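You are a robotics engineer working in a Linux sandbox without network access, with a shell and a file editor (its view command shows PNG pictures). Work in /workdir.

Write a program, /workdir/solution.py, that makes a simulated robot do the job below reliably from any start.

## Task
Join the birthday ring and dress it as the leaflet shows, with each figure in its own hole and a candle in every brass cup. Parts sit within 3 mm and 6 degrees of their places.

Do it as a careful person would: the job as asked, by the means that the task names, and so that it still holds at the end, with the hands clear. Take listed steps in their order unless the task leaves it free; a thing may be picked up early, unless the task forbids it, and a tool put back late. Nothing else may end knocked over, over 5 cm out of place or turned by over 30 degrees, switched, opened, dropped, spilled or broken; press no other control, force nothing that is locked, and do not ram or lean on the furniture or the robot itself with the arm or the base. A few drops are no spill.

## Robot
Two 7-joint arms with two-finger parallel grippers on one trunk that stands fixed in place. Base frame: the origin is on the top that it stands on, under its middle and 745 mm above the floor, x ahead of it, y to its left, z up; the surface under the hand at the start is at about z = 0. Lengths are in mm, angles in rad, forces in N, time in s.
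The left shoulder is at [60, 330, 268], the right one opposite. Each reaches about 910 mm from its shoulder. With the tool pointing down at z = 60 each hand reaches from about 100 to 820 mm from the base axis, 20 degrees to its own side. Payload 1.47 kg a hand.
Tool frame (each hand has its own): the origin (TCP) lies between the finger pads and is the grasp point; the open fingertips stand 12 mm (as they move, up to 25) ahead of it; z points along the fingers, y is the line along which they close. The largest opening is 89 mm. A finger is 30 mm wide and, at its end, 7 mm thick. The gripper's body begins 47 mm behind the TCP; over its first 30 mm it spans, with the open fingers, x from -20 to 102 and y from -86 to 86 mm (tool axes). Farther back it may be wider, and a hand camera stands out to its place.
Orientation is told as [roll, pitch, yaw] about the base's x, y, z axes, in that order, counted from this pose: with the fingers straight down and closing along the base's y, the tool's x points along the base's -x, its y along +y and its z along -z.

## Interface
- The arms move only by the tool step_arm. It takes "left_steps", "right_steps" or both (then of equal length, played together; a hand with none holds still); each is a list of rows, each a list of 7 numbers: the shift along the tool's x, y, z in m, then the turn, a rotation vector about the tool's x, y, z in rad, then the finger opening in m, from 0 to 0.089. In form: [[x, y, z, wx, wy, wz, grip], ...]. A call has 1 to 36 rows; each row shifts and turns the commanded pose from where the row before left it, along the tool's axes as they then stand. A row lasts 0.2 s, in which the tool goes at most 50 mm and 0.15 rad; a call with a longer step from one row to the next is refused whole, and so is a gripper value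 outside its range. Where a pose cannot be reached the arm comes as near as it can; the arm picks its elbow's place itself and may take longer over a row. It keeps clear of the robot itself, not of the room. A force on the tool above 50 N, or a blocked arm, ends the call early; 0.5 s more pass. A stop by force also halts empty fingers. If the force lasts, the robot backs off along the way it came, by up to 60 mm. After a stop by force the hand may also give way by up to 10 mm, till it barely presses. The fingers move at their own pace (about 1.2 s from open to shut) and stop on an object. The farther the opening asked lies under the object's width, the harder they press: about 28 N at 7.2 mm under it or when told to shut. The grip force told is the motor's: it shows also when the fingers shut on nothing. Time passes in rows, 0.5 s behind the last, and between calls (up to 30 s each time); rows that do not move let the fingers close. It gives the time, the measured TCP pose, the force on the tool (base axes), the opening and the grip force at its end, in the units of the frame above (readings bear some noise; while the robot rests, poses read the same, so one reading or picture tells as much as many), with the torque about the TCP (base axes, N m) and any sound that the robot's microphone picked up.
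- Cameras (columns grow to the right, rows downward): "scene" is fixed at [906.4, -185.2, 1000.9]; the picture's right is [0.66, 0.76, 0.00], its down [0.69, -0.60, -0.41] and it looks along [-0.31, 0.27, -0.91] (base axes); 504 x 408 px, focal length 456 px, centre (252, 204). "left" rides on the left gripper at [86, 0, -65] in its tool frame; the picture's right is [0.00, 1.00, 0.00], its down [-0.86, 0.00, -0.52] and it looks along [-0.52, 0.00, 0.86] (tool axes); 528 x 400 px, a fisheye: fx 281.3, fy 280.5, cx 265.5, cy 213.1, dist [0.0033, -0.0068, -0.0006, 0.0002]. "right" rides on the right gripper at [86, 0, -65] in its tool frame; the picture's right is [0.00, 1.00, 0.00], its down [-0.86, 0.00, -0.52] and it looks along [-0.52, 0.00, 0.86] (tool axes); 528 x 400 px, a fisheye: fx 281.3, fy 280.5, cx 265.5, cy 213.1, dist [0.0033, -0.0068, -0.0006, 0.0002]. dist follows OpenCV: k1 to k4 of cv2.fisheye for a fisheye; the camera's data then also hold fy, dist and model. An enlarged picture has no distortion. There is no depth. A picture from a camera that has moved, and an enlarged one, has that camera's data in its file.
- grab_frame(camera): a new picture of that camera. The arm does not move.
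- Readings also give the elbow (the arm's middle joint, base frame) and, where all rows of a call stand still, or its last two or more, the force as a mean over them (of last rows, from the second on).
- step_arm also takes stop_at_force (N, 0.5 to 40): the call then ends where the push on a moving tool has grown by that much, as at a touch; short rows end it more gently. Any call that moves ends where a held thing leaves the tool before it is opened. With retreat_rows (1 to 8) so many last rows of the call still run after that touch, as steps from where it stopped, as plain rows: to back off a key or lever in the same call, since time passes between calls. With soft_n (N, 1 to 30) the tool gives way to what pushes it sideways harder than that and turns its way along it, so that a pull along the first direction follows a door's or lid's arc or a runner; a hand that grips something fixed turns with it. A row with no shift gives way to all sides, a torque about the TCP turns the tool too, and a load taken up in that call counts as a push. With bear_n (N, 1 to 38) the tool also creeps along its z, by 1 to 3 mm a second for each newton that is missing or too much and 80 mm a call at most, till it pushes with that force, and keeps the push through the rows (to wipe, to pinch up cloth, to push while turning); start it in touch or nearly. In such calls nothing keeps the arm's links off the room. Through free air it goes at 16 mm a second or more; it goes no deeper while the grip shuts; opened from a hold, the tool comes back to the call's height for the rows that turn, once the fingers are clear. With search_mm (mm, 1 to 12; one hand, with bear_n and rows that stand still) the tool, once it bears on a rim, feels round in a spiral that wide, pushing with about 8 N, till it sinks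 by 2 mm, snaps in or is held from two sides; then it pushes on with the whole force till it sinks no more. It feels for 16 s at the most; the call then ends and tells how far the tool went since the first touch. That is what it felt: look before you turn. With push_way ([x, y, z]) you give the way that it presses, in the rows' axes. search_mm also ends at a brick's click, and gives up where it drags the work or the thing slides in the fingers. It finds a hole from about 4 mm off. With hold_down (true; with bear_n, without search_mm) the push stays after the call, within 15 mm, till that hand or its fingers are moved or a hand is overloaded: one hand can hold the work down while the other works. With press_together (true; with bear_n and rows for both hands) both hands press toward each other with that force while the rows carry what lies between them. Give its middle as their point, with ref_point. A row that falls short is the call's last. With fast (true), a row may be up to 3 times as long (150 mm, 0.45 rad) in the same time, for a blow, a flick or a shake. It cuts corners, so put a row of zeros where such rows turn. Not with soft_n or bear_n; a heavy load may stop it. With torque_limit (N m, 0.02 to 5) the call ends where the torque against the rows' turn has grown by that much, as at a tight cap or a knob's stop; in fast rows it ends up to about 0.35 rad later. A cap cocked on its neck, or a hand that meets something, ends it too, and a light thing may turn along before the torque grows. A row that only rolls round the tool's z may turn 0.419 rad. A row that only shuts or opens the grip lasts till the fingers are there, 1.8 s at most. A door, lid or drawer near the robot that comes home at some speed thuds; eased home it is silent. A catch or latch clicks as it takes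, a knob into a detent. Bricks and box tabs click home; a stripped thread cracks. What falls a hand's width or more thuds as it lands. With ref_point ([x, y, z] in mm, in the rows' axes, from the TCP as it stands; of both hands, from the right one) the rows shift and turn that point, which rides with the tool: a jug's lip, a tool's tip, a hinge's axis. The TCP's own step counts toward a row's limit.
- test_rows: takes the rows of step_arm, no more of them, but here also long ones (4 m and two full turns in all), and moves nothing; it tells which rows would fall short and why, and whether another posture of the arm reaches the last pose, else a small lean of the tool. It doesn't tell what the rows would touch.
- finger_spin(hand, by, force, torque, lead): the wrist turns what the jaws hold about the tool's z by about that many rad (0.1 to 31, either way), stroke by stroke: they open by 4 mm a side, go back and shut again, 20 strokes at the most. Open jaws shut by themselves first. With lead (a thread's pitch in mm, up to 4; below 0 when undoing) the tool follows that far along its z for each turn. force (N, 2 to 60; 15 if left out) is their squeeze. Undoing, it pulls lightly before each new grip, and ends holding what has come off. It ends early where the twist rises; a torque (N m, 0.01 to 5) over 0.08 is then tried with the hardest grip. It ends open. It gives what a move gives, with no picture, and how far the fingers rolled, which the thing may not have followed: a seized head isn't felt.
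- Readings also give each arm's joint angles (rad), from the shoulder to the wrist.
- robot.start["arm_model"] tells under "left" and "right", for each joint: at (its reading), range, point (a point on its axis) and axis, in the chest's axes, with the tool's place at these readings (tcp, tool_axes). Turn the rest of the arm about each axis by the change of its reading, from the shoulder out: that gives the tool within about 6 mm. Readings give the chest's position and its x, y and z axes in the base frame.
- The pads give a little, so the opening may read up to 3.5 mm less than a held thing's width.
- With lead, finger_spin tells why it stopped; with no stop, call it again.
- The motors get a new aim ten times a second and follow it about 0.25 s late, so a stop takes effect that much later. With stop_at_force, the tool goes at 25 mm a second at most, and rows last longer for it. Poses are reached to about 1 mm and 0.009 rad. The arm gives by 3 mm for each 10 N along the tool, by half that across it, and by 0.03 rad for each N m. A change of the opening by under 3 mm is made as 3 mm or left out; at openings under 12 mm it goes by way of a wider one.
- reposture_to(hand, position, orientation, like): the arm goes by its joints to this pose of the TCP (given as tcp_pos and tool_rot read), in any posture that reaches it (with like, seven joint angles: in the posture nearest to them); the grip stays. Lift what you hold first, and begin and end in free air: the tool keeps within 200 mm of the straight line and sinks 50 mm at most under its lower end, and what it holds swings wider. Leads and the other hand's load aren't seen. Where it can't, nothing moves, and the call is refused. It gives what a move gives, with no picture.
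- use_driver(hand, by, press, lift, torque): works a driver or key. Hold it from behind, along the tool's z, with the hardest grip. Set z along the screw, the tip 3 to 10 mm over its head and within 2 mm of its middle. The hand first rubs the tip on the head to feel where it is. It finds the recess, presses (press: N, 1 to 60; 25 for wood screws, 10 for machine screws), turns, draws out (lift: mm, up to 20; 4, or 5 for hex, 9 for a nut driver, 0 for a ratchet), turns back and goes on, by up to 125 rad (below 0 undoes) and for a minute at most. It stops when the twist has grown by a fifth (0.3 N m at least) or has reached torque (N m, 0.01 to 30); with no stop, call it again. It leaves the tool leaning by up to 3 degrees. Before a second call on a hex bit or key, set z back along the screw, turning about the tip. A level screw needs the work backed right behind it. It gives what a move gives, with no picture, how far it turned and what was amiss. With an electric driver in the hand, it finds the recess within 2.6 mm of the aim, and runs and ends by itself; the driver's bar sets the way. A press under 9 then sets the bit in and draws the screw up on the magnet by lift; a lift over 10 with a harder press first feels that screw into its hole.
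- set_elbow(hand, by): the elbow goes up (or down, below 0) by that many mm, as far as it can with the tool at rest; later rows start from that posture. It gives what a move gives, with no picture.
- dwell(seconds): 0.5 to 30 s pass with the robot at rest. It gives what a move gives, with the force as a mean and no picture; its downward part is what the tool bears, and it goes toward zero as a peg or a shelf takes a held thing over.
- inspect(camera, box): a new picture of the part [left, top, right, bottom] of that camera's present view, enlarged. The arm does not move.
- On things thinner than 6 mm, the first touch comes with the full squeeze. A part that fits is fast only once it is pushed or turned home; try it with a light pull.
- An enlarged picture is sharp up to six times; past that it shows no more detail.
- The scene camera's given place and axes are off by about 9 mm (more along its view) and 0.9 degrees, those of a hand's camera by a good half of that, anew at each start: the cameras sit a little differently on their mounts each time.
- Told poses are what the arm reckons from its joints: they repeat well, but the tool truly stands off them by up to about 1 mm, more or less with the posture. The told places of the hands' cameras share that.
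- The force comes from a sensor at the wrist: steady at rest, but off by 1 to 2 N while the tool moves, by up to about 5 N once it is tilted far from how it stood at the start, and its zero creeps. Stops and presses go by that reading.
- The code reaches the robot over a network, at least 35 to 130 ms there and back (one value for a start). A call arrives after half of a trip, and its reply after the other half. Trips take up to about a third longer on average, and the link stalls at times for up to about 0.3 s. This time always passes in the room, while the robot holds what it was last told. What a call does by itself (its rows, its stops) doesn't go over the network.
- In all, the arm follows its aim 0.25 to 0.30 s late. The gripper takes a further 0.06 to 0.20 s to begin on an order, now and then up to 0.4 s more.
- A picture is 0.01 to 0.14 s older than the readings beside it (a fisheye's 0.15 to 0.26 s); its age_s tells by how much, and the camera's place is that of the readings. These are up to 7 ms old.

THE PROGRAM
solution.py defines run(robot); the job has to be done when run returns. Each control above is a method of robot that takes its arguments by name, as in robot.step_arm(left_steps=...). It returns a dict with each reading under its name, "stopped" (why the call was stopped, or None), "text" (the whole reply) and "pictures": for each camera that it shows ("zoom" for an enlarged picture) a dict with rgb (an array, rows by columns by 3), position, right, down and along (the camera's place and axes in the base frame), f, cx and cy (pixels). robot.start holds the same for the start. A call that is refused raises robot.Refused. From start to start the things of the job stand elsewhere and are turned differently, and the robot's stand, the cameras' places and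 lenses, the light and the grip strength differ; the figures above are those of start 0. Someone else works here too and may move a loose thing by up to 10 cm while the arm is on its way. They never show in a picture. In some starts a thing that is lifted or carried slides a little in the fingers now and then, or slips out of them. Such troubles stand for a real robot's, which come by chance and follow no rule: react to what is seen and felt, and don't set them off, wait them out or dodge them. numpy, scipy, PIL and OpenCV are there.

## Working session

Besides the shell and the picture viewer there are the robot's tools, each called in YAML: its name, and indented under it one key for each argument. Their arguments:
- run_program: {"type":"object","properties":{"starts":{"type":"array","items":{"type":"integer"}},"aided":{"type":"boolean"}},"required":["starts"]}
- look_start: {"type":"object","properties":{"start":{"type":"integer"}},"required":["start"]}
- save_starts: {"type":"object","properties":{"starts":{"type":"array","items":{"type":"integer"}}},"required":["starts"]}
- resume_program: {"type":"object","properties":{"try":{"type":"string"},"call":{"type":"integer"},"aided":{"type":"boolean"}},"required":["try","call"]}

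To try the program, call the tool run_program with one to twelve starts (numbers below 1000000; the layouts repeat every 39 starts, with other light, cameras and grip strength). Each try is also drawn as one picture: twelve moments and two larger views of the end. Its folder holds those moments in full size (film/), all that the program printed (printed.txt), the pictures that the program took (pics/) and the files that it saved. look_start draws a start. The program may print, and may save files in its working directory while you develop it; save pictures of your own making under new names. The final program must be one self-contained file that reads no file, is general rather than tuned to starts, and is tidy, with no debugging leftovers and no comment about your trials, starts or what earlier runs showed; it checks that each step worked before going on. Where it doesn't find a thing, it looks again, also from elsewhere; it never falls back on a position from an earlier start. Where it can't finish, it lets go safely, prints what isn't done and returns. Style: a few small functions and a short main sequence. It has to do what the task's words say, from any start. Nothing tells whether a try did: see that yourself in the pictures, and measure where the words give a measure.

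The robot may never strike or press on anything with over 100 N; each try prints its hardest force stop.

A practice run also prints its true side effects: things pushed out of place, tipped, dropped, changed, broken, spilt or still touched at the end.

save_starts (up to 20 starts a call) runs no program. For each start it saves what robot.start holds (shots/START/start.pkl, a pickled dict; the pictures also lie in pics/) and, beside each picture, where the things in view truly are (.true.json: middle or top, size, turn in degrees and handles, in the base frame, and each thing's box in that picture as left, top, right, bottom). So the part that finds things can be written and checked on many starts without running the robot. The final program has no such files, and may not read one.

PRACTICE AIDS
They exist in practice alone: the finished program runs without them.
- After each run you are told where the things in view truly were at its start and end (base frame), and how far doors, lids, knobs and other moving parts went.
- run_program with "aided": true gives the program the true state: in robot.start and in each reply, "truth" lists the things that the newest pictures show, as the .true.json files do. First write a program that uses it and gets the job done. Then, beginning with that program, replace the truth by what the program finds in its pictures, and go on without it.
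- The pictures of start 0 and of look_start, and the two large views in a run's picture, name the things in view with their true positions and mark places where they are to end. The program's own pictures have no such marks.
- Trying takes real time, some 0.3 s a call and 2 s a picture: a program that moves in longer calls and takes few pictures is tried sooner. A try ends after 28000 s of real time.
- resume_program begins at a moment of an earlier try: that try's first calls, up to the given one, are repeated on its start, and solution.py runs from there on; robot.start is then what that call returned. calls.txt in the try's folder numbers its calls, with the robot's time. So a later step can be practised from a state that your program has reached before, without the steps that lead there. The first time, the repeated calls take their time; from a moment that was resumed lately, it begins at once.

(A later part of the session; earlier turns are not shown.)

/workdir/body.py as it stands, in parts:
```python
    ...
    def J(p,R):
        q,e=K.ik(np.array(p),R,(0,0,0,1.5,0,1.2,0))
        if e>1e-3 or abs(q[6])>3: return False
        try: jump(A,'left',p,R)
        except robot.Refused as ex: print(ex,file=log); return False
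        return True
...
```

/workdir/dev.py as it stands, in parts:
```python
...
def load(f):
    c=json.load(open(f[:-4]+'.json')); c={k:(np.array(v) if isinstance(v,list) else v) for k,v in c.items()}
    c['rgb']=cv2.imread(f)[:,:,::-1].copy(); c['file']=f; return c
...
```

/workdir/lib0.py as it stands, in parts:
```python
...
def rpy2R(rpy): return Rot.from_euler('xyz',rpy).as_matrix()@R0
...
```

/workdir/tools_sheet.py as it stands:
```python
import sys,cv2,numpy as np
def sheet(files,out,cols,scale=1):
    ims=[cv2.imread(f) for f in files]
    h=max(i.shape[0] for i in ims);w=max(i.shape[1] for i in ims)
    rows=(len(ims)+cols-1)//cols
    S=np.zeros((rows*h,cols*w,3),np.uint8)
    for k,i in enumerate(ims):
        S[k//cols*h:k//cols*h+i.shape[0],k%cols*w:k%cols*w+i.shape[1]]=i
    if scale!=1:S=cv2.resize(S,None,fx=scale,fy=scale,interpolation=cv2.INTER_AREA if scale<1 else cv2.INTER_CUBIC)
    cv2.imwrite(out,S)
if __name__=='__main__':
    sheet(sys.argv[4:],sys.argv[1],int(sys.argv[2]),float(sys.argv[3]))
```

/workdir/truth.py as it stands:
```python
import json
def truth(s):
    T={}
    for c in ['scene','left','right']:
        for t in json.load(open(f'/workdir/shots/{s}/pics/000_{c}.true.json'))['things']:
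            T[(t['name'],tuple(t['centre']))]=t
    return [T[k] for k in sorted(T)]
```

```bash
cd /workdir; for s in 0 19 20 17; do cat runs/009_start$s/log.txt; done; python3 - <<'E'
import json,glob
from tools_sheet import sheet
F=[]
for s in (0,19,20,17):
    n=json.load(open(f'runs/009_start{s}/notes.json')); fs=sorted(glob.glob(f'runs/009_start{s}/pics/*zoom.png')); print(s,len(n),len(fs))
    F+=[f for f,t in zip(fs,n) if t[0]!='green' and t[2]>20]
print(len(F)); sheet(F[:30],'tmp/b.png',6,.6)
E
```

```text
0 32 32
19 30 30
20 28 28
17 32 32
23
```

View /workdir/tmp/b.png

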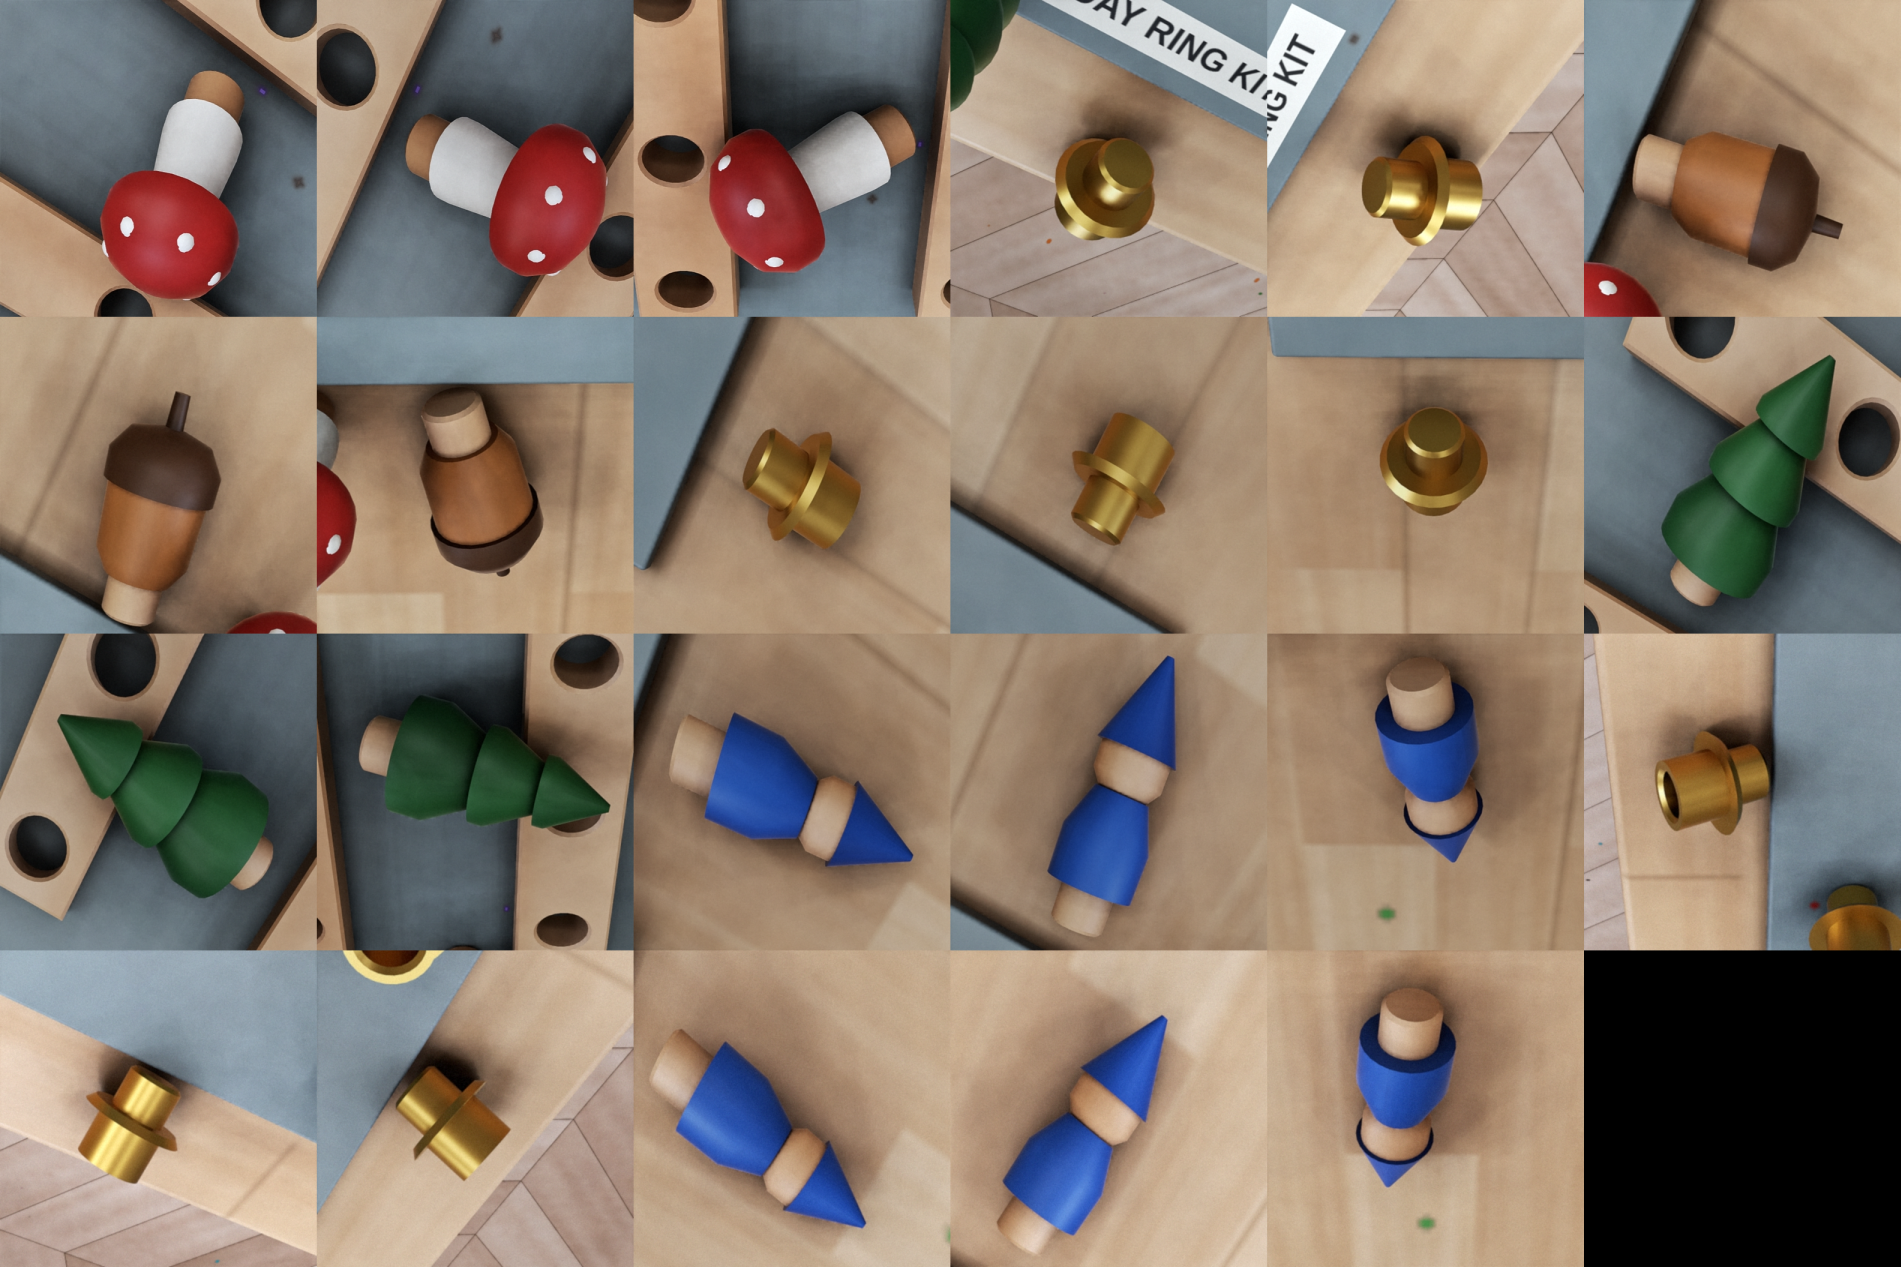

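```bash
cd /workdir; ls; ls runs
```

```text
body.py
dev.py
e1.py
e2.py
e3.py
lib0.py
pics
runs
shots
solution.py
start0
tmp
tools_sheet.py
truth.py
002_start1
004_start9
005_start14
005_start5
005_start7
005_start9
006_start9
007_start9
008_start9
009_start0
009_start17
009_start19
009_start20
```

```bash
cd /workdir; cat > vis0.py <<'E'
import numpy as np, cv2
from scipy.spatial.transform import Rotation as Rot
def frame(R=np.eye(3),p=(0,0,0)):
    T=np.eye(4);T[:3,:3]=R;T[:3,3]=p;return T
def twist(x): return frame(cv2.Rodrigues(np.asarray(x[3:6],float))[0],x[:3])
def app(T,P): return P@T[:3,:3].T+T[:3,3]
class View:
    def __init__(s,c,mount):
        s.c=c;s.mount=mount;U,_,V=np.linalg.svd(np.c_[c['right'],c['down'],c['along']]);s.told=frame(U@V,c['position']);s.rgb=c['rgb'].astype(np.float32)
        L=np.log(s.rgb+10); s.feat=np.dstack([L[...,0]-L[...,1],L[...,1]-L[...,2],.35*L.mean(2)])
    def pose(s): return s.told@twist(s.mount)
    def project(s,P,T=None):
        T=s.pose() if T is None else T;c=s.c
        x,y,z=((P-T[:3,3])@T[:3,:3]).T
        if 'dist' in c:
            r=np.hypot(x,y)+1e-9;t=np.arctan2(r,z);k=t*np.polyval([*c['dist'][::-1],1],t*t)/r
        else: k=1/np.maximum(z,1)
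        return np.c_[c['f']*k*x+c['cx']-.5,c.get('fy',c['f'])*k*y+c['cy']-.5]
def samp(im,uv): return cv2.remap(im,uv.astype(np.float32),None,cv2.INTER_LINEAR,borderMode=cv2.BORDER_REPLICATE)
def circle(r,h,n=32):
    a=np.arange(n)*2*np.pi/n; return np.c_[r*1.003*np.cos(a),r*1.003*np.sin(a),np.full(n,h)]
def lathe(prof): return [(m,np.vstack([circle(r,h) for h,r in pts])) for m,pts in prof]
def prism(poly,ch=1.2):
    poly=np.array(poly,float); return np.vstack([np.c_[poly,np.full(len(poly),z)] for z in (ch,20-ch)])
def quarter(col):
    pol=lambda r,a:(r*np.cos(np.radians(a)),r*np.sin(np.radians(a)))
    end=lambda sg,r,t:np.array(pol(r,45*sg))+t*np.array(pol(1,45*sg+90))
    A=np.linspace(-33,45,14); P=[]
    for a,b in zip(A,A[1:]):
        v=np.array([pol(r,t) for r in(58,100) for t in(a,(a+b)/2,b)]); w=np.array([pol(r,t) for r in(59.2,98.8) for t in(a,min(b,44))])
        P.append(np.vstack([prism(v),prism(w,0)]))
    P.append(prism([end(1,73,0),end(1,85,0),end(1,88.4,12),end(1,69.6,12)]))
    P.append(prism([end(-1,58,0),end(-1,72.8,0),end(-1,69.1,12.3),pol(58,-33)]))
    P.append(prism([end(-1,100,0),end(-1,85.2,0),end(-1,88.9,12.3),pol(100,-41),pol(100,-37),pol(100,-33)]))
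    P.append(prism([pol(58,-33),end(-1,69.1,12.3),end(-1,88.9,12.3),pol(100,-33)]))
    return [(col,p-[79,0,0]) for p in P]
HOLES=np.array([[79*np.cos(np.pi/8)-79,s*79*np.sin(np.pi/8),0] for s in(-1,1)])
def outline(v,shape,T,n=400):
    mask=np.zeros(v.rgb.shape[:2],np.uint8);A=[];B=[];M=[];a=[];b=[]
    for i,(m,P) in enumerate(shape):
        uv=v.project(app(T,P)).astype(np.float32);h=cv2.convexHull(uv,returnPoints=False)[:,0];g=np.roll(h,-1)
        cv2.fillConvexPoly(mask,np.round(uv[h]*16).astype(np.int32),1+i,shift=4)
        A.append(P[h]);B.append(P[g]);a.append(uv[h]);b.append(uv[g]);M+=[i]*len(h)
    A,B,a,b=map(np.vstack,(A,B,a,b));L=np.linalg.norm(b-a,axis=1)+1e-9;cum=np.cumsum(L);t=np.linspace(0,cum[-1],n,endpoint=False);k=np.searchsorted(cum,t)
    f=((cum[k]-t)/L[k])[:,None];P=A[k]*f+B[k]*(1-f);d=(b-a)[k]/L[k,None];N=np.c_[d[:,1],-d[:,0]]
    uv=v.project(app(T,P));o=np.round(uv+2*N).astype(int);ok=(o>=3).all(1)&(o<np.array(mask.shape[::-1])-3).all(1);ok[ok]=mask[o[ok,1],o[ok,0]]==0
    return P[ok],N[ok],np.array(M)[k][ok],mask
def hole_edges(v,T):
    P=np.vstack([circle(8.25,18.8,24)+h for h in HOLES]);uv=v.project(app(T,P)).reshape(2,24,2);d=(np.roll(uv,-1,1)-np.roll(uv,1,1)).reshape(-1,2);d/=np.linalg.norm(d,axis=1)[:,None]
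    return P,np.c_[-d[:,1],d[:,0]]
def search(v,uv,N,reach,hole=False):
    t=np.arange(-np.ceil(reach)-1,np.ceil(reach)+1.1,.5);F=samp(v.feat,uv[:,None]+t[None,:,None]*N[:,None])
    if hole: F=np.exp(F[...,2]/.35)/100; g=np.maximum(F[:,4:]-F[:,:-4],0)
    else: g=np.linalg.norm(F[:,4:]-F[:,:-4],axis=2)
    t=t[2:-2];k=np.clip(np.argmax(g*np.exp(-.5*(t/reach)**2),1),1,len(t)-2);i=np.arange(len(k))
    l,c,r=g[i,k-1],g[i,k],g[i,k+1];off=np.clip(.5*(l-r)/np.minimum(l-2*c+r,-1e-6),-1,1)*.5
    return t[k]+off,np.clip(c/.15,0,1)**2
def fit(shape,T0,views,sigma,reaches,holes=False):
    sigma=np.array(sigma,float);x=np.zeros(len(sigma));m0=views[0].mount.copy()
    for reach in reaches:
        T=T0@twist(x);obs=[]
        for v in views:
            px=v.c['f']/np.linalg.norm(v.pose()[:3,3]-T[:3,3]);P,N,_,_=outline(v,shape,T)
            for P,N,hole in [(P,N,False)]+([(*hole_edges(v,T),True)] if holes else []):
                if len(P)<3: continue
                uv=v.project(app(T,P));d,w=search(v,uv,N,max(reach*px,1.5),hole);obs.append((v,P,N/px,uv+d[:,None]*N,w))
        def res(x):
            return np.concatenate([((v.project(app(T0@twist(x),P),v.told@twist(m0+x[6:]) if len(x)>6 else None)-u)*N).sum(1) for v,P,N,u,w in obs])
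        w=np.concatenate([o[4] for o in obs]);r=res(x);J=np.array([(res(x+e*1e-4)-r)/1e-4 for e in np.eye(len(x))]).T;dx=np.zeros(len(x))
        for _ in range(3):
            W=w/(1+((r+J@dx)/(reach/3))**2);dx=-np.linalg.solve((J.T*W)@J+np.diag(1/sigma**2),(J.T*W)@r+x/sigma**2)
        x+=dx;r=r+J@dx
        if len(x)>6: views[0].mount[:]=m0+x[6:]
    return T0@twist(x),np.mean(w*np.exp(-.5*(r/.4)**2)),obs
def draw(v,shape,T):
    im=v.c['rgb'].copy()
    for u in v.project(app(T,outline(v,shape,T,900)[0])): cv2.circle(im,(int(u[0]*16),int(u[1]*16)),8,(255,0,255),-1,shift=4)
    return im
E
cat > e4.py <<'E'
from dev import load,json,glob
from vis0 import *
import pickle
from truth import truth
PEG=[(0,7),(1,8),(12,8)]
PROF={'gnome':[('wood',PEG),('blue',[(12,12.5),(26,12.5),(39,8)]),('wood',[(39,7.5),(42,9.5),(47,9.5),(50,8)]),('blue',[(50,11.5),(72,.8)])],
'fir':[('wood',PEG),('fir',[(12,12),(20,16.5),(35,11.5)]),('fir',[(35,14),(50,8)]),('fir',[(50,10.5),(70,.8)])],
'acorn':[('wood',PEG),('tan',[(12,9.5),(22,13),(36,13)]),('brown',[(36,15),(43,14.5),(50,8)]),('brown',[(50,2),(59,2)])],
'toadstool':[('wood',PEG),('white',[(12,10.5),(18,11),(36,9)]),('red',[(36,17),(40,18.5),(49,16),(56,9),(58,1)])],
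'cup':[('brass',PEG),('brass',[(12,12),(14.5,14.5)]),('brass',[(14.5,10),(28.5,10)])],
'candle':[('wax',[(0,6),(68,6),(73,2)])]}
def axisframe(c,a,H):
    a=np.array(a,float);R=Rot.align_vectors([a],[[0,0,1]])[0].as_matrix();return frame(R,np.array(c)-a*H/2)
if __name__=='__main__':
  out=[]
  for s in (0,19,20,17):
    n=json.load(open(f'runs/009_start{s}/notes.json')); fs=sorted(glob.glob(f'runs/009_start{s}/pics/*zoom.png')); m=np.zeros(6)
    V=[View(load(f),m) for f in fs];G=[v for v,t in zip(V,n) if t[0]=='green'];g=n[0][1]
    T,sc,obs=fit(quarter('green'),frame(Rot.from_euler('z',np.pi).as_matrix(),(g[0]-8.5,g[1],9)),G,[9,9,1e-3,1e-5,1e-5,.1,5,5,5,.01,.01,.01],[12,12,8,6,4,3,2,1,1,.7,.7],True)
    print(s,len(G),np.round(T[:3,3],2),np.round(np.degrees(np.arctan2(T[1,0],T[0,0])),2),round(sc,2),np.round(m[:3],2),np.round(np.degrees(m[3:]),2),g)
    for key in sorted({(t[0],tuple(t[1]),t[2]) for t in n if t[0]!='green'}):
        W=[v for v,t in zip(V,n) if t[0]!='green' and tuple(t[1])==key[1]];kind=[k for k in PROF if k in key[0]][0];sh=lathe(PROF[kind]);H=PROF[kind][-1][1][-1][0]+6*(kind=='candle');ti=np.radians(key[2])
        best=max((fit(sh,axisframe(key[1],[np.sin(ti)*np.cos(a),np.sin(ti)*np.sin(a),np.cos(ti)],H),W,[3,3,3,.3,.3,1e-4],[5,5,3,3,2,1,1]) for a in np.arange(0,6.28,.52 if ti>.3 else 7)),key=lambda r:r[1])
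        T=best[0];print('  ',kind,key[1:],np.round(app(T,np.array([0,0,H/2])),1),np.round(np.degrees(np.arccos(T[2,2])),1),round(best[1],2));out.append((s,kind,T,W,key[2],best[1]))
  pickle.dump(out,open('tmp/fits.pkl','wb'))
E
time python3 e4.py
```

```text
0 5 [416.1  -49.45   9.  ] -179.61 0.76 [-5.75 -1.8   3.94] [ 0.81 -0.19 -0.65] [425.0, -50.0, 29.0]
   candle ((420.0, 94.0, 49.0), 0) [419.5  95.1  57.2] 2.7 0.45
   cup ((448.0, 301.0, 23.0), 0) [447.3 301.4  23.5] 2.5 0.5
   cup ((477.0, 195.0, 23.0), 0) [476.4 195.1  24.6] 9.1 0.42
   cup ((512.0, 309.0, 23.0), 0) [511.1 309.2  24.9] 9.3 0.52
   cup ((666.0, 254.0, 23.0), 0) [665.6 254.5  23.9] 9.3 0.5
   acorn ((598.0, 345.0, 30.0), 0) [597.2 344.6  32.3] 5.7 0.38
   fir ((519.0, 32.0, 44.0), 0) [518.3  33.4  43.9] 3.9 0.46
   gnome ((646.0, 157.0, 45.0), 0) [645.5 157.2  46.3] 4.1 0.53
   toadstool ((560.0, 200.0, 31.0), 58) [560.2 200.3  31.6] 60.1 0.54
19 5 [416.18 -49.84   9.  ] 179.55 0.82 [ 0.6  -5.57 -0.33] [ 0.18 -0.07  0.64] [425.0, -50.0, 29.0]
   candle ((420.0, 94.0, 49.0), 0) [419.8  94.7  58.7] 1.5 0.47
   cup ((535.0, 158.0, 24.0), 7) [535.5 158.   23.1] 15.2 0.44
   cup ((650.0, 334.0, 14.0), 0) [650.2 333.4  14.8] 1.0 0.54
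   cup ((652.0, 198.0, 23.0), 0) [652.1 197.5  23.3] 1.5 0.49
   cup ((711.0, -31.0, 14.0), 109) [711.5 -31.9  14.1] 111.3 0.8
   acorn ((466.0, 352.0, 14.0), 84) [466.  351.4  15.1] 82.9 0.52
   fir ((668.0, -96.0, 44.0), 0) [668.8 -97.3  45. ] 1.5 0.49
   gnome ((551.0, 267.0, 45.0), 0) [551.  266.8  44.3] 0.5 0.65
   toadstool ((514.0, 334.0, 29.0), 0) [514.3 334.4  31.6] 5.2 0.49
20 5 [ 465.31 -150.2     9.  ] -179.07 0.74 [-0.64  3.18 -1.91] [-0.01 -0.15 -1.4 ] [475.0, -150.0, 29.0]
   candle ((470.0, -6.0, 49.0), 0) [469.2  -6.6  60.5] 2.9 0.48
   cup ((596.0, 229.0, 14.0), 0) [594.5 227.7  16.8] 9.8 0.47
   cup ((687.0, 250.0, 14.0), 107) [685.7 249.2  14.9] 108.6 0.58
   cup ((696.0, 49.0, 23.0), 0) [696.8  47.9  21.7] 8.0 0.44
   acorn ((698.0, 102.0, 39.0), 0) [696.4 102.4  40.6] 1.0 0.49
   fir ((587.0, 25.0, 31.0), 73) [585.2  24.7  31.4] 73.7 0.45
   gnome ((528.0, 270.0, 12.0), 94) [527.6 268.8  10.2] 94.9 0.36
   toadstool ((594.0, 135.0, 38.0), 0) [593.1 135.2  41.9] 3.5 0.43
17 5 [466.24  -1.25   9.  ] -179.65 0.78 [ 6.96  0.55 -7.6 ] [ 0.25  0.17 -0.25] [475.0, 0.0, 29.0]
   candle ((470.0, 144.0, 49.0), 0) [470.3 143.8  52.7] 1.6 0.42
   cup ((610.0, 223.0, 23.0), 0) [610.1 221.8  23.5] 1.7 0.4
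   cup ((615.0, 290.0, 23.0), 0) [614.9 288.7  23.2] 1.6 0.46
   cup ((703.0, 291.0, 23.0), 0) [702.9 289.8  23.4] 1.3 0.63
   cup ((746.0, 237.0, 13.0), 63) [746.5 236.3  12. ] 63.8 0.75
   acorn ((652.0, 353.0, 39.0), 0) [651.6 351.5  40.9] 3.5 0.48
   fir ((658.0, 66.0, 44.0), 0) [658.5  64.8  45.2] 1.3 0.56
   gnome ((552.0, 427.0, 12.0), 94) [552.  426.4  11.8] 93.9 0.57
   toadstool ((522.0, 267.0, 38.0), 0) [521.9 266.1  42.5] 4.9 0.52
real	0m21.243s
user	0m16.052s
sys	0m4.451s
```

```bash
cd /workdir; cat > e5.py <<'E'
from e4 import *
out=pickle.load(open('tmp/fits.pkl','rb')); ims=[]
want=[(0,'toadstool'),(19,'acorn'),(20,'fir'),(17,'gnome'),(20,'cup'),(17,'cup')]
for s,k in want:
    s,kind,T,W,ti,sc=[o for o in out if o[:2]==(s,k) and o[4]>20][0]
    a=T[:3,2];c=app(T,np.array([0,0,25.]))
    v=min(W,key=lambda v:abs(a@(v.pose()[:3,3]-c))/np.linalg.norm(v.pose()[:3,3]-c));d=v.pose()[:3,3]-c;w=np.cross(a,d);w/=np.linalg.norm(w)
    print(kind,np.degrees(np.arccos(a@d/np.linalg.norm(d))))
    h,r=np.meshgrid(75-np.arange(800)*.1,(np.arange(440)-220)*.1,indexing='ij')
    im=samp(v.c['rgb'],v.project(T[:3,3]+h.reshape(-1,1)*a+r.reshape(-1,1)*w).reshape(800,440,2));im=(255*(im/255)**.7).astype(np.uint8)
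    im[50::100]=(0,255,255);im[:,20::100]=(0,255,255);im[::100,::4]=0;im[::4,70::100]=0;ims.append(im)
cv2.imwrite('tmp/b.png',np.vstack([np.hstack(ims[:3]),np.hstack(ims[3:])])[:,:,::-1])
E
python3 e5.py
```

```text
toadstool 72.21360052014131
acorn 81.8427951942409
fir 78.41220910544463
gnome 90.09819264612157
cup 106.92872918273036
cup 90.79799915061467
```

View /workdir/tmp/b.png

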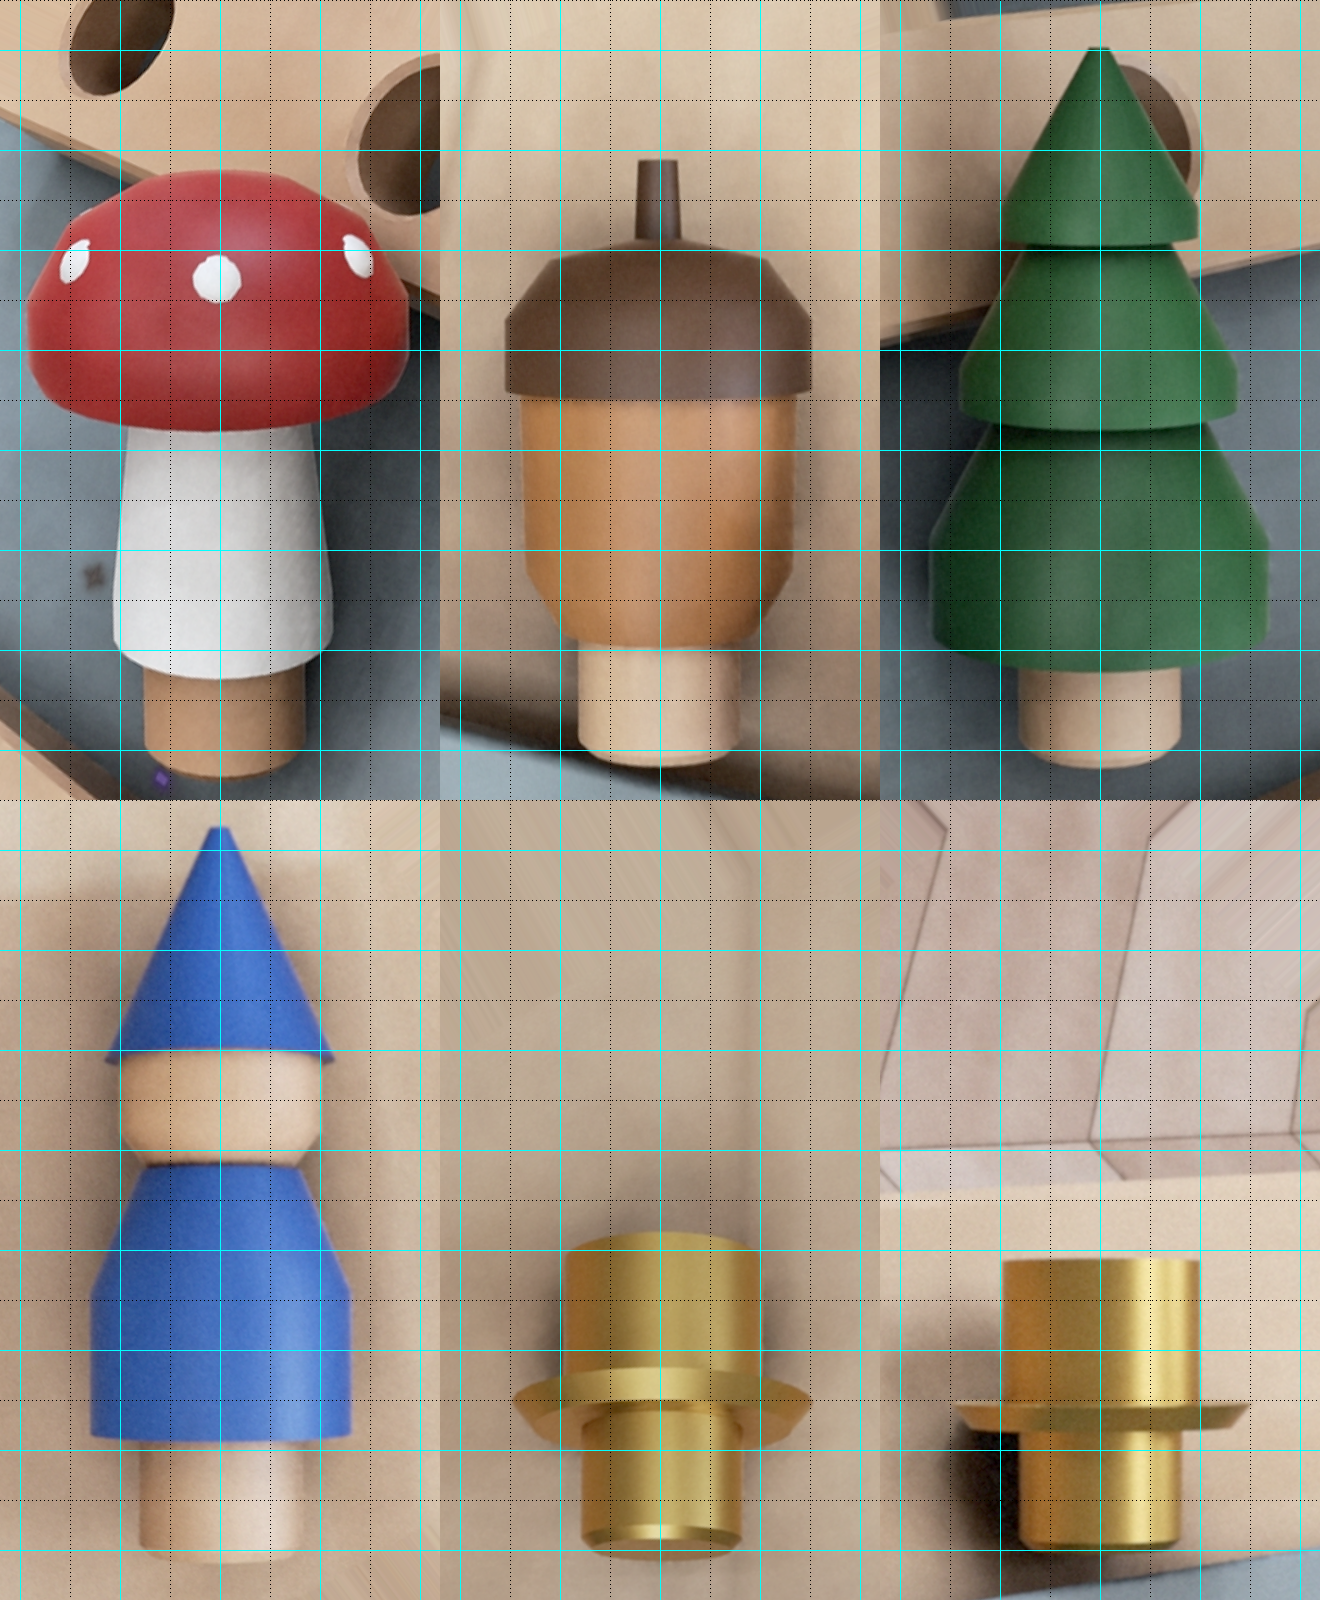

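```bash
cd /workdir; python3 - <<'E'
import re
s=open('e4.py').read()
a=s.index("PROF={");b=s.index("def axisframe")
s=s[:a]+'''PROF={'gnome':[('wood',PEG),('blue',[(12,12.6),(26,12.6),(39,7.5)]),('wood',[(39,7),(42.5,9.7),(49,9.7)]),('blue',[(49,11.2),(72,1)])],
'fir':[('wood',PEG),('fir',[(12,16.5),(22,16.5),(36,10)]),('fir',[(36,13.7),(39,13.7),(52,7)]),('fir',[(52,9.7),(55,9.7),(70,1)])],
'acorn':[('wood',PEG),('tan',[(12,9.5),(19,13),(37,13.5)]),('brown',[(37,15),(44,15),(49.5,11),(51.5,2)]),('brown',[(51,2.2),(59,1.8)])],
'toadstool':[('wood',PEG),('white',[(12,10.8),(15,10.8),(38,8.8)]),('red',[(38,17),(41,18.6),(45,18.6),(53,14),(57,7),(58,1)])],
'cup':[('brass',PEG),('brass',[(12,12.5),(14.5,14.5)]),('brass',[(14.5,9.7),(28.5,9.7)])],
'candle':[('wax',[(0,5.8),(68,5.8),(74,2)])]}
'''+s[b:]
open('e4.py','w').write(s)
E
python3 e4.py | awk '{printf "%s | ", $0} /^[0-9]/{print ""}' | cut -c1-900 | tail -3 >/dev/null
cat > e6.py <<'E'
from e4 import *
import matplotlib; matplotlib.use('Agg')
E
python3 e6.py 2>&1 | tail -1
cat > e6.py <<'E'
from e4 import *
from dev import *
import pickle
from truth import truth
# colour samples from all 40 start pictures (hand cameras) and from the close views
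COL={'board':(255,255,255),'table':(60,140,200),'rack':(150,200,255),'green':(0,255,0),'blue':(255,80,0),'red':(0,0,255),'yellow':(0,255,255),'fir':(0,120,0),'brass':(0,160,160),'brown':(30,50,110),'tan':(0,100,255),'wax':(255,0,255),'white':(255,255,0),'wood':(128,128,128)}
S={k:[] for k in COL};ref={}
for s in range(39):
    T=truth(s);g=min([t for t in T if t['name']=='birthday candle'],key=lambda t:t['centre'][1])['centre'];bx,by=round(g[0]/10)*10+105,round((g[1]-144)/10)*10
    for cam in('left','right'):
        v=View(load(f'shots/{s}/pics/000_{cam}.png'),np.zeros(6))
        def col(P):
            uv=v.project(np.array(P,float));uv=uv[(uv>8).all(1)&(uv<[520,265]).all(1)]
            return samp(v.rgb,uv[None])[0] if len(uv) else np.zeros((0,3))
        b=col([[bx+x,by+y,9] for x in range(-140,140,20) for y in range(-350,350,20)]);w=np.median(b,0);ref[s,cam]=w
        S['board']+=list(b[::8]/w);S['table']+=list(col([[bx+x,by+y,0] for x in range(-140,140,60) for y in (-520,-470,470,520)])/w)
        S['rack']+=list(col([[bx+x,by+171+54*k,23] for x in (-15,75) for k in range(3)])/w)
        for t in T:
            k=t['name'].split()[0]
            if 'quarter' in t['name']:
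                a=np.radians(t['yaw']+90);S[k]+=list(col([np.array(t['centre'])+[np.cos(a)*d,np.sin(a)*d,10] for d in(6,10)])/w)
            if t['name']=='birthday candle':pass
W=np.array(list(ref.values()));print('board rgb',W.min(0),np.median(W,0),W.max(0),'R/G',np.percentile(np.log(W[:,0]/W[:,1]),[0,50,100]).round(2),'G/B',np.percentile(np.log(W[:,1]/W[:,2]),[0,50,100]).round(2))
for s,kind,T,Vs,ti,sc in pickle.load(open('tmp/fits.pkl','rb')):
    for v in Vs:
        sh=lathe(PROF[kind]);sh.sort(key=lambda p:-np.linalg.norm(app(T,p[1].mean(0))-v.pose()[:3,3]));mask=outline(v,sh,T)[3]
        for i,(m,_) in enumerate(sh):
            px=v.rgb[cv2.erode((mask==i+1).astype(np.uint8),np.ones((9,9)))>0]
            if len(px): S[m]+=list(px[np.random.randint(len(px),size=25)]/ref[s,'left'])
        px=v.rgb[cv2.dilate(mask,np.ones((15,15)))==0];S['table']+=list(px[np.random.randint(len(px),size=12)]/ref[s,'left'])
im=np.zeros((800,1600,3),np.uint8)
for k,c in COL.items():
    X=np.log(np.array(S[k])*130+6);a=X[:,0]-X[:,1];b=X[:,1]-X[:,2];L=X.mean(1)-np.log(136)
    print(k,len(X),*[np.percentile(q,[5,50,95]).round(2) for q in(a,b,L)])
    for x,y in zip(a,b): cv2.circle(im,(int(300+x*300),int(500-y*300)),1,c,-1)
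    for x,y in zip(b,L): cv2.circle(im,(int(1100+x*300),int(250-y*250)),1,c,-1)
im[500,:800]=90;im[:,300]=90;im[:,1100]=90;im[250,800:]=90;cv2.imwrite('tmp/b.png',im)
E
python3 e6.py
```

```text
ModuleNotFoundError: No module named 'matplotlib'
board rgb [107.17969 113.93164  98.26953] [135.32251 149.42847 151.74268] [182.46533 199.42188 206.72559] R/G [-0.17 -0.1   0.04] G/B [-0.09 -0.02  0.15]
board 3930 [-0.34 -0.01  0.32] [-0.08 -0.02  0.6 ] [-1.09 -0.    0.21]
table 2037 [-0.03  0.21  0.31] [-0.07  0.17  0.24] [-0.55  0.14  0.32]
rack 383 [0.16 0.21 0.28] [0.1  0.15 0.22] [0.05 0.29 0.37]
green 52 [-0.49 -0.43 -0.38] [0.56 0.62 0.7 ] [-0.39 -0.28 -0.22]
blue 651 [-0.66 -0.47 -0.2 ] [-0.82 -0.7  -0.47] [-1.11 -0.63 -0.2 ]
red 341 [0.66 1.27 1.58] [-0.08  0.01  0.13] [-1.16 -0.61 -0.17]
yellow 115 [0.11 0.17 0.19] [0.6  0.68 0.75] [0.09 0.18 0.25]
fir 825 [-0.78 -0.62 -0.38] [0.34 0.56 0.69] [-1.7  -1.19 -0.63]
brass 2625 [0.23 0.38 0.66] [0.57 0.81 1.22] [-1.52 -0.48  0.12]
brown 575 [0.31 0.42 0.73] [0.06 0.2  0.51] [-2.13 -0.92 -0.51]
tan 200 [0.47 0.59 0.72] [0.32 0.49 0.66] [-1.46 -0.97 -0.18]
wax 300 [0.13 0.16 0.27] [0.17 0.27 0.38] [-0.13  0.22  0.5 ]
white 150 [0.09 0.11 0.15] [-0.01  0.01  0.07] [-0.11  0.19  0.5 ]
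wood 825 [0.09 0.32 0.5 ] [0.02 0.25 0.39] [-1.27 -0.08  0.23]
```

View /workdir/tmp/b.png

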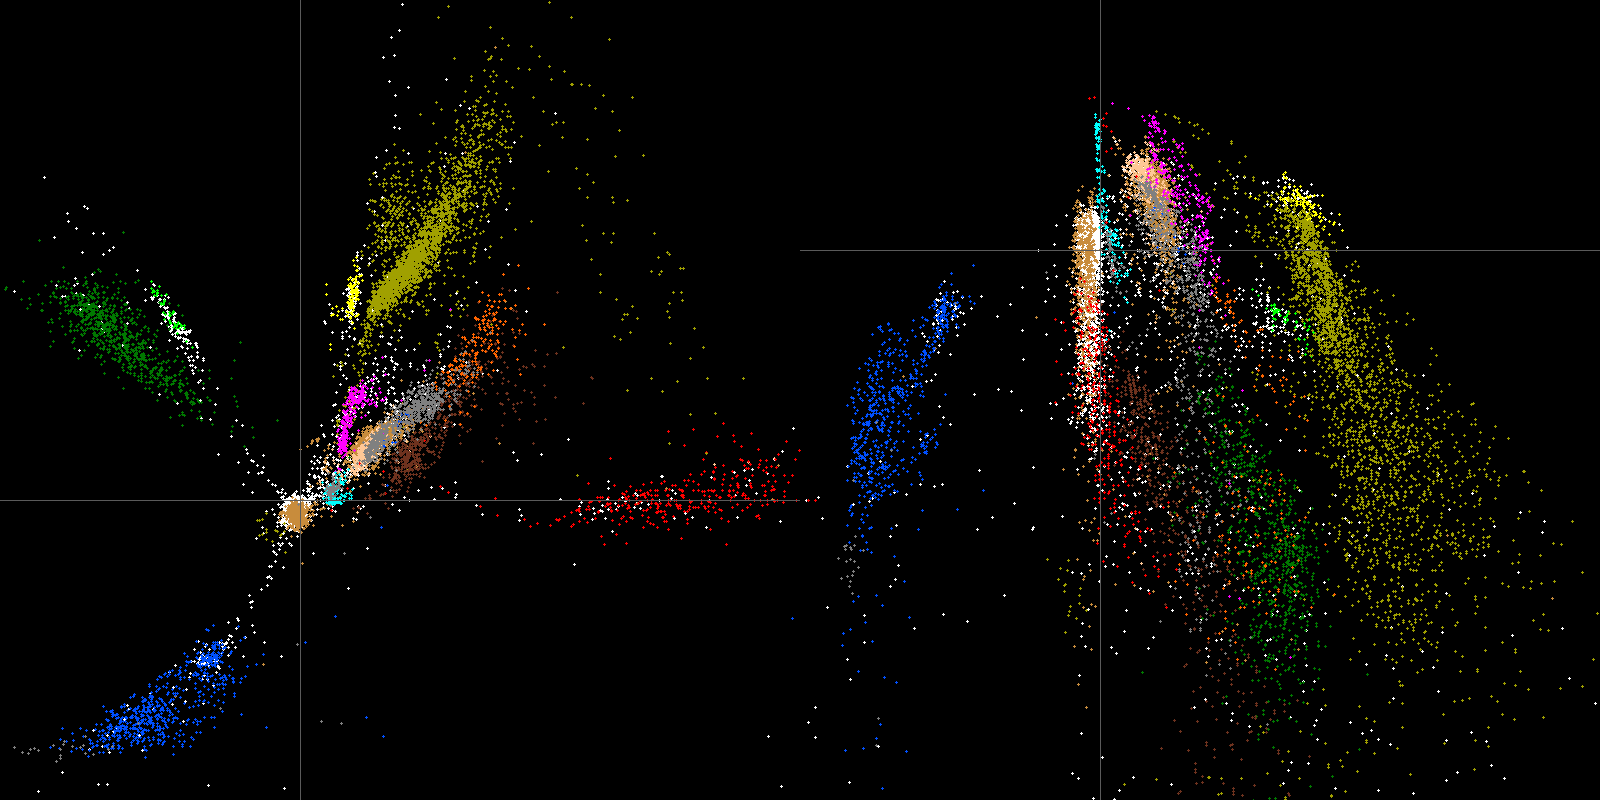

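```bash
cd /workdir
cat > e7.py <<'E'
from e4 import *
from lib0 import rpy2R
M=[]
for s in range(39):
    d=pickle.load(open(f'shots/{s}/start.pkl','rb'))
    for h in('left','right'):
        v=View(d['pictures'][h],np.zeros(6));X=np.linalg.inv(frame(rpy2R(d[h+'_tool_rot']),d[h+'_tcp_pos']))@v.told
        M.append(np.r_[X[:3,3],np.degrees(np.arctan2(-X[0,2],X[2,2])),X[1,2],X[0,0],v.c['f'],v.c['cx'],v.c['cy']])
M=np.array(M);print(M.mean(0).round(3),M.std(0).round(3))
out=pickle.load(open('tmp/fits.pkl','rb'));s,kind,T,W,ti,sc=[o for o in out if o[:2]==(19,'candle')][0];m=W[0].mount
V=[View(load(f),m) for f in sorted(glob.glob('runs/009_start19/pics/*left.png'))[1:]]
X,Y=np.meshgrid(525-160+np.arange(800)*.4,-50+90+np.arange(750)*.4,indexing='ij')
im=samp(V[2].c['rgb'],V[2].project(np.c_[X.ravel(),Y.ravel(),np.full(X.size,23)]).reshape(800,750,2));im[::50,::3]=(0,255,255);im[::3,25::50]=(0,255,255)
ims=[im]
for v in W[:3]:
    a=np.array([0,0,1.]);c=np.array([T[0,3],T[1,3],9]);d=v.pose()[:3,3]-c;w=np.cross(a,d);w/=np.linalg.norm(w)
    h,r=np.meshgrid(90-np.arange(800)*.1,(np.arange(240)-120)*.1,indexing='ij')
    im=samp(v.c['rgb'],v.project(c+h.reshape(-1,1)*a+r.reshape(-1,1)*w).reshape(800,240,2));im[::100,::2]=(0,0,255);im[::2,20::100]=(0,0,255);ims.append(im);print(np.degrees(np.arccos(d[2]/np.linalg.norm(d))))
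cv2.imwrite('tmp/b.png',np.hstack(ims)[:,:,::-1])
E
python3 e7.py
```

```text
[ 8.6295e+01  4.0000e-03 -6.4770e+01  3.1129e+01  0.0000e+00  0.0000e+00
  2.8130e+02  2.6550e+02  2.1310e+02] [0.679 0.546 0.7   0.047 0.001 0.001 0.    0.    0.   ]
1.453204324795992
4.885941793614511
37.57564632406199
```

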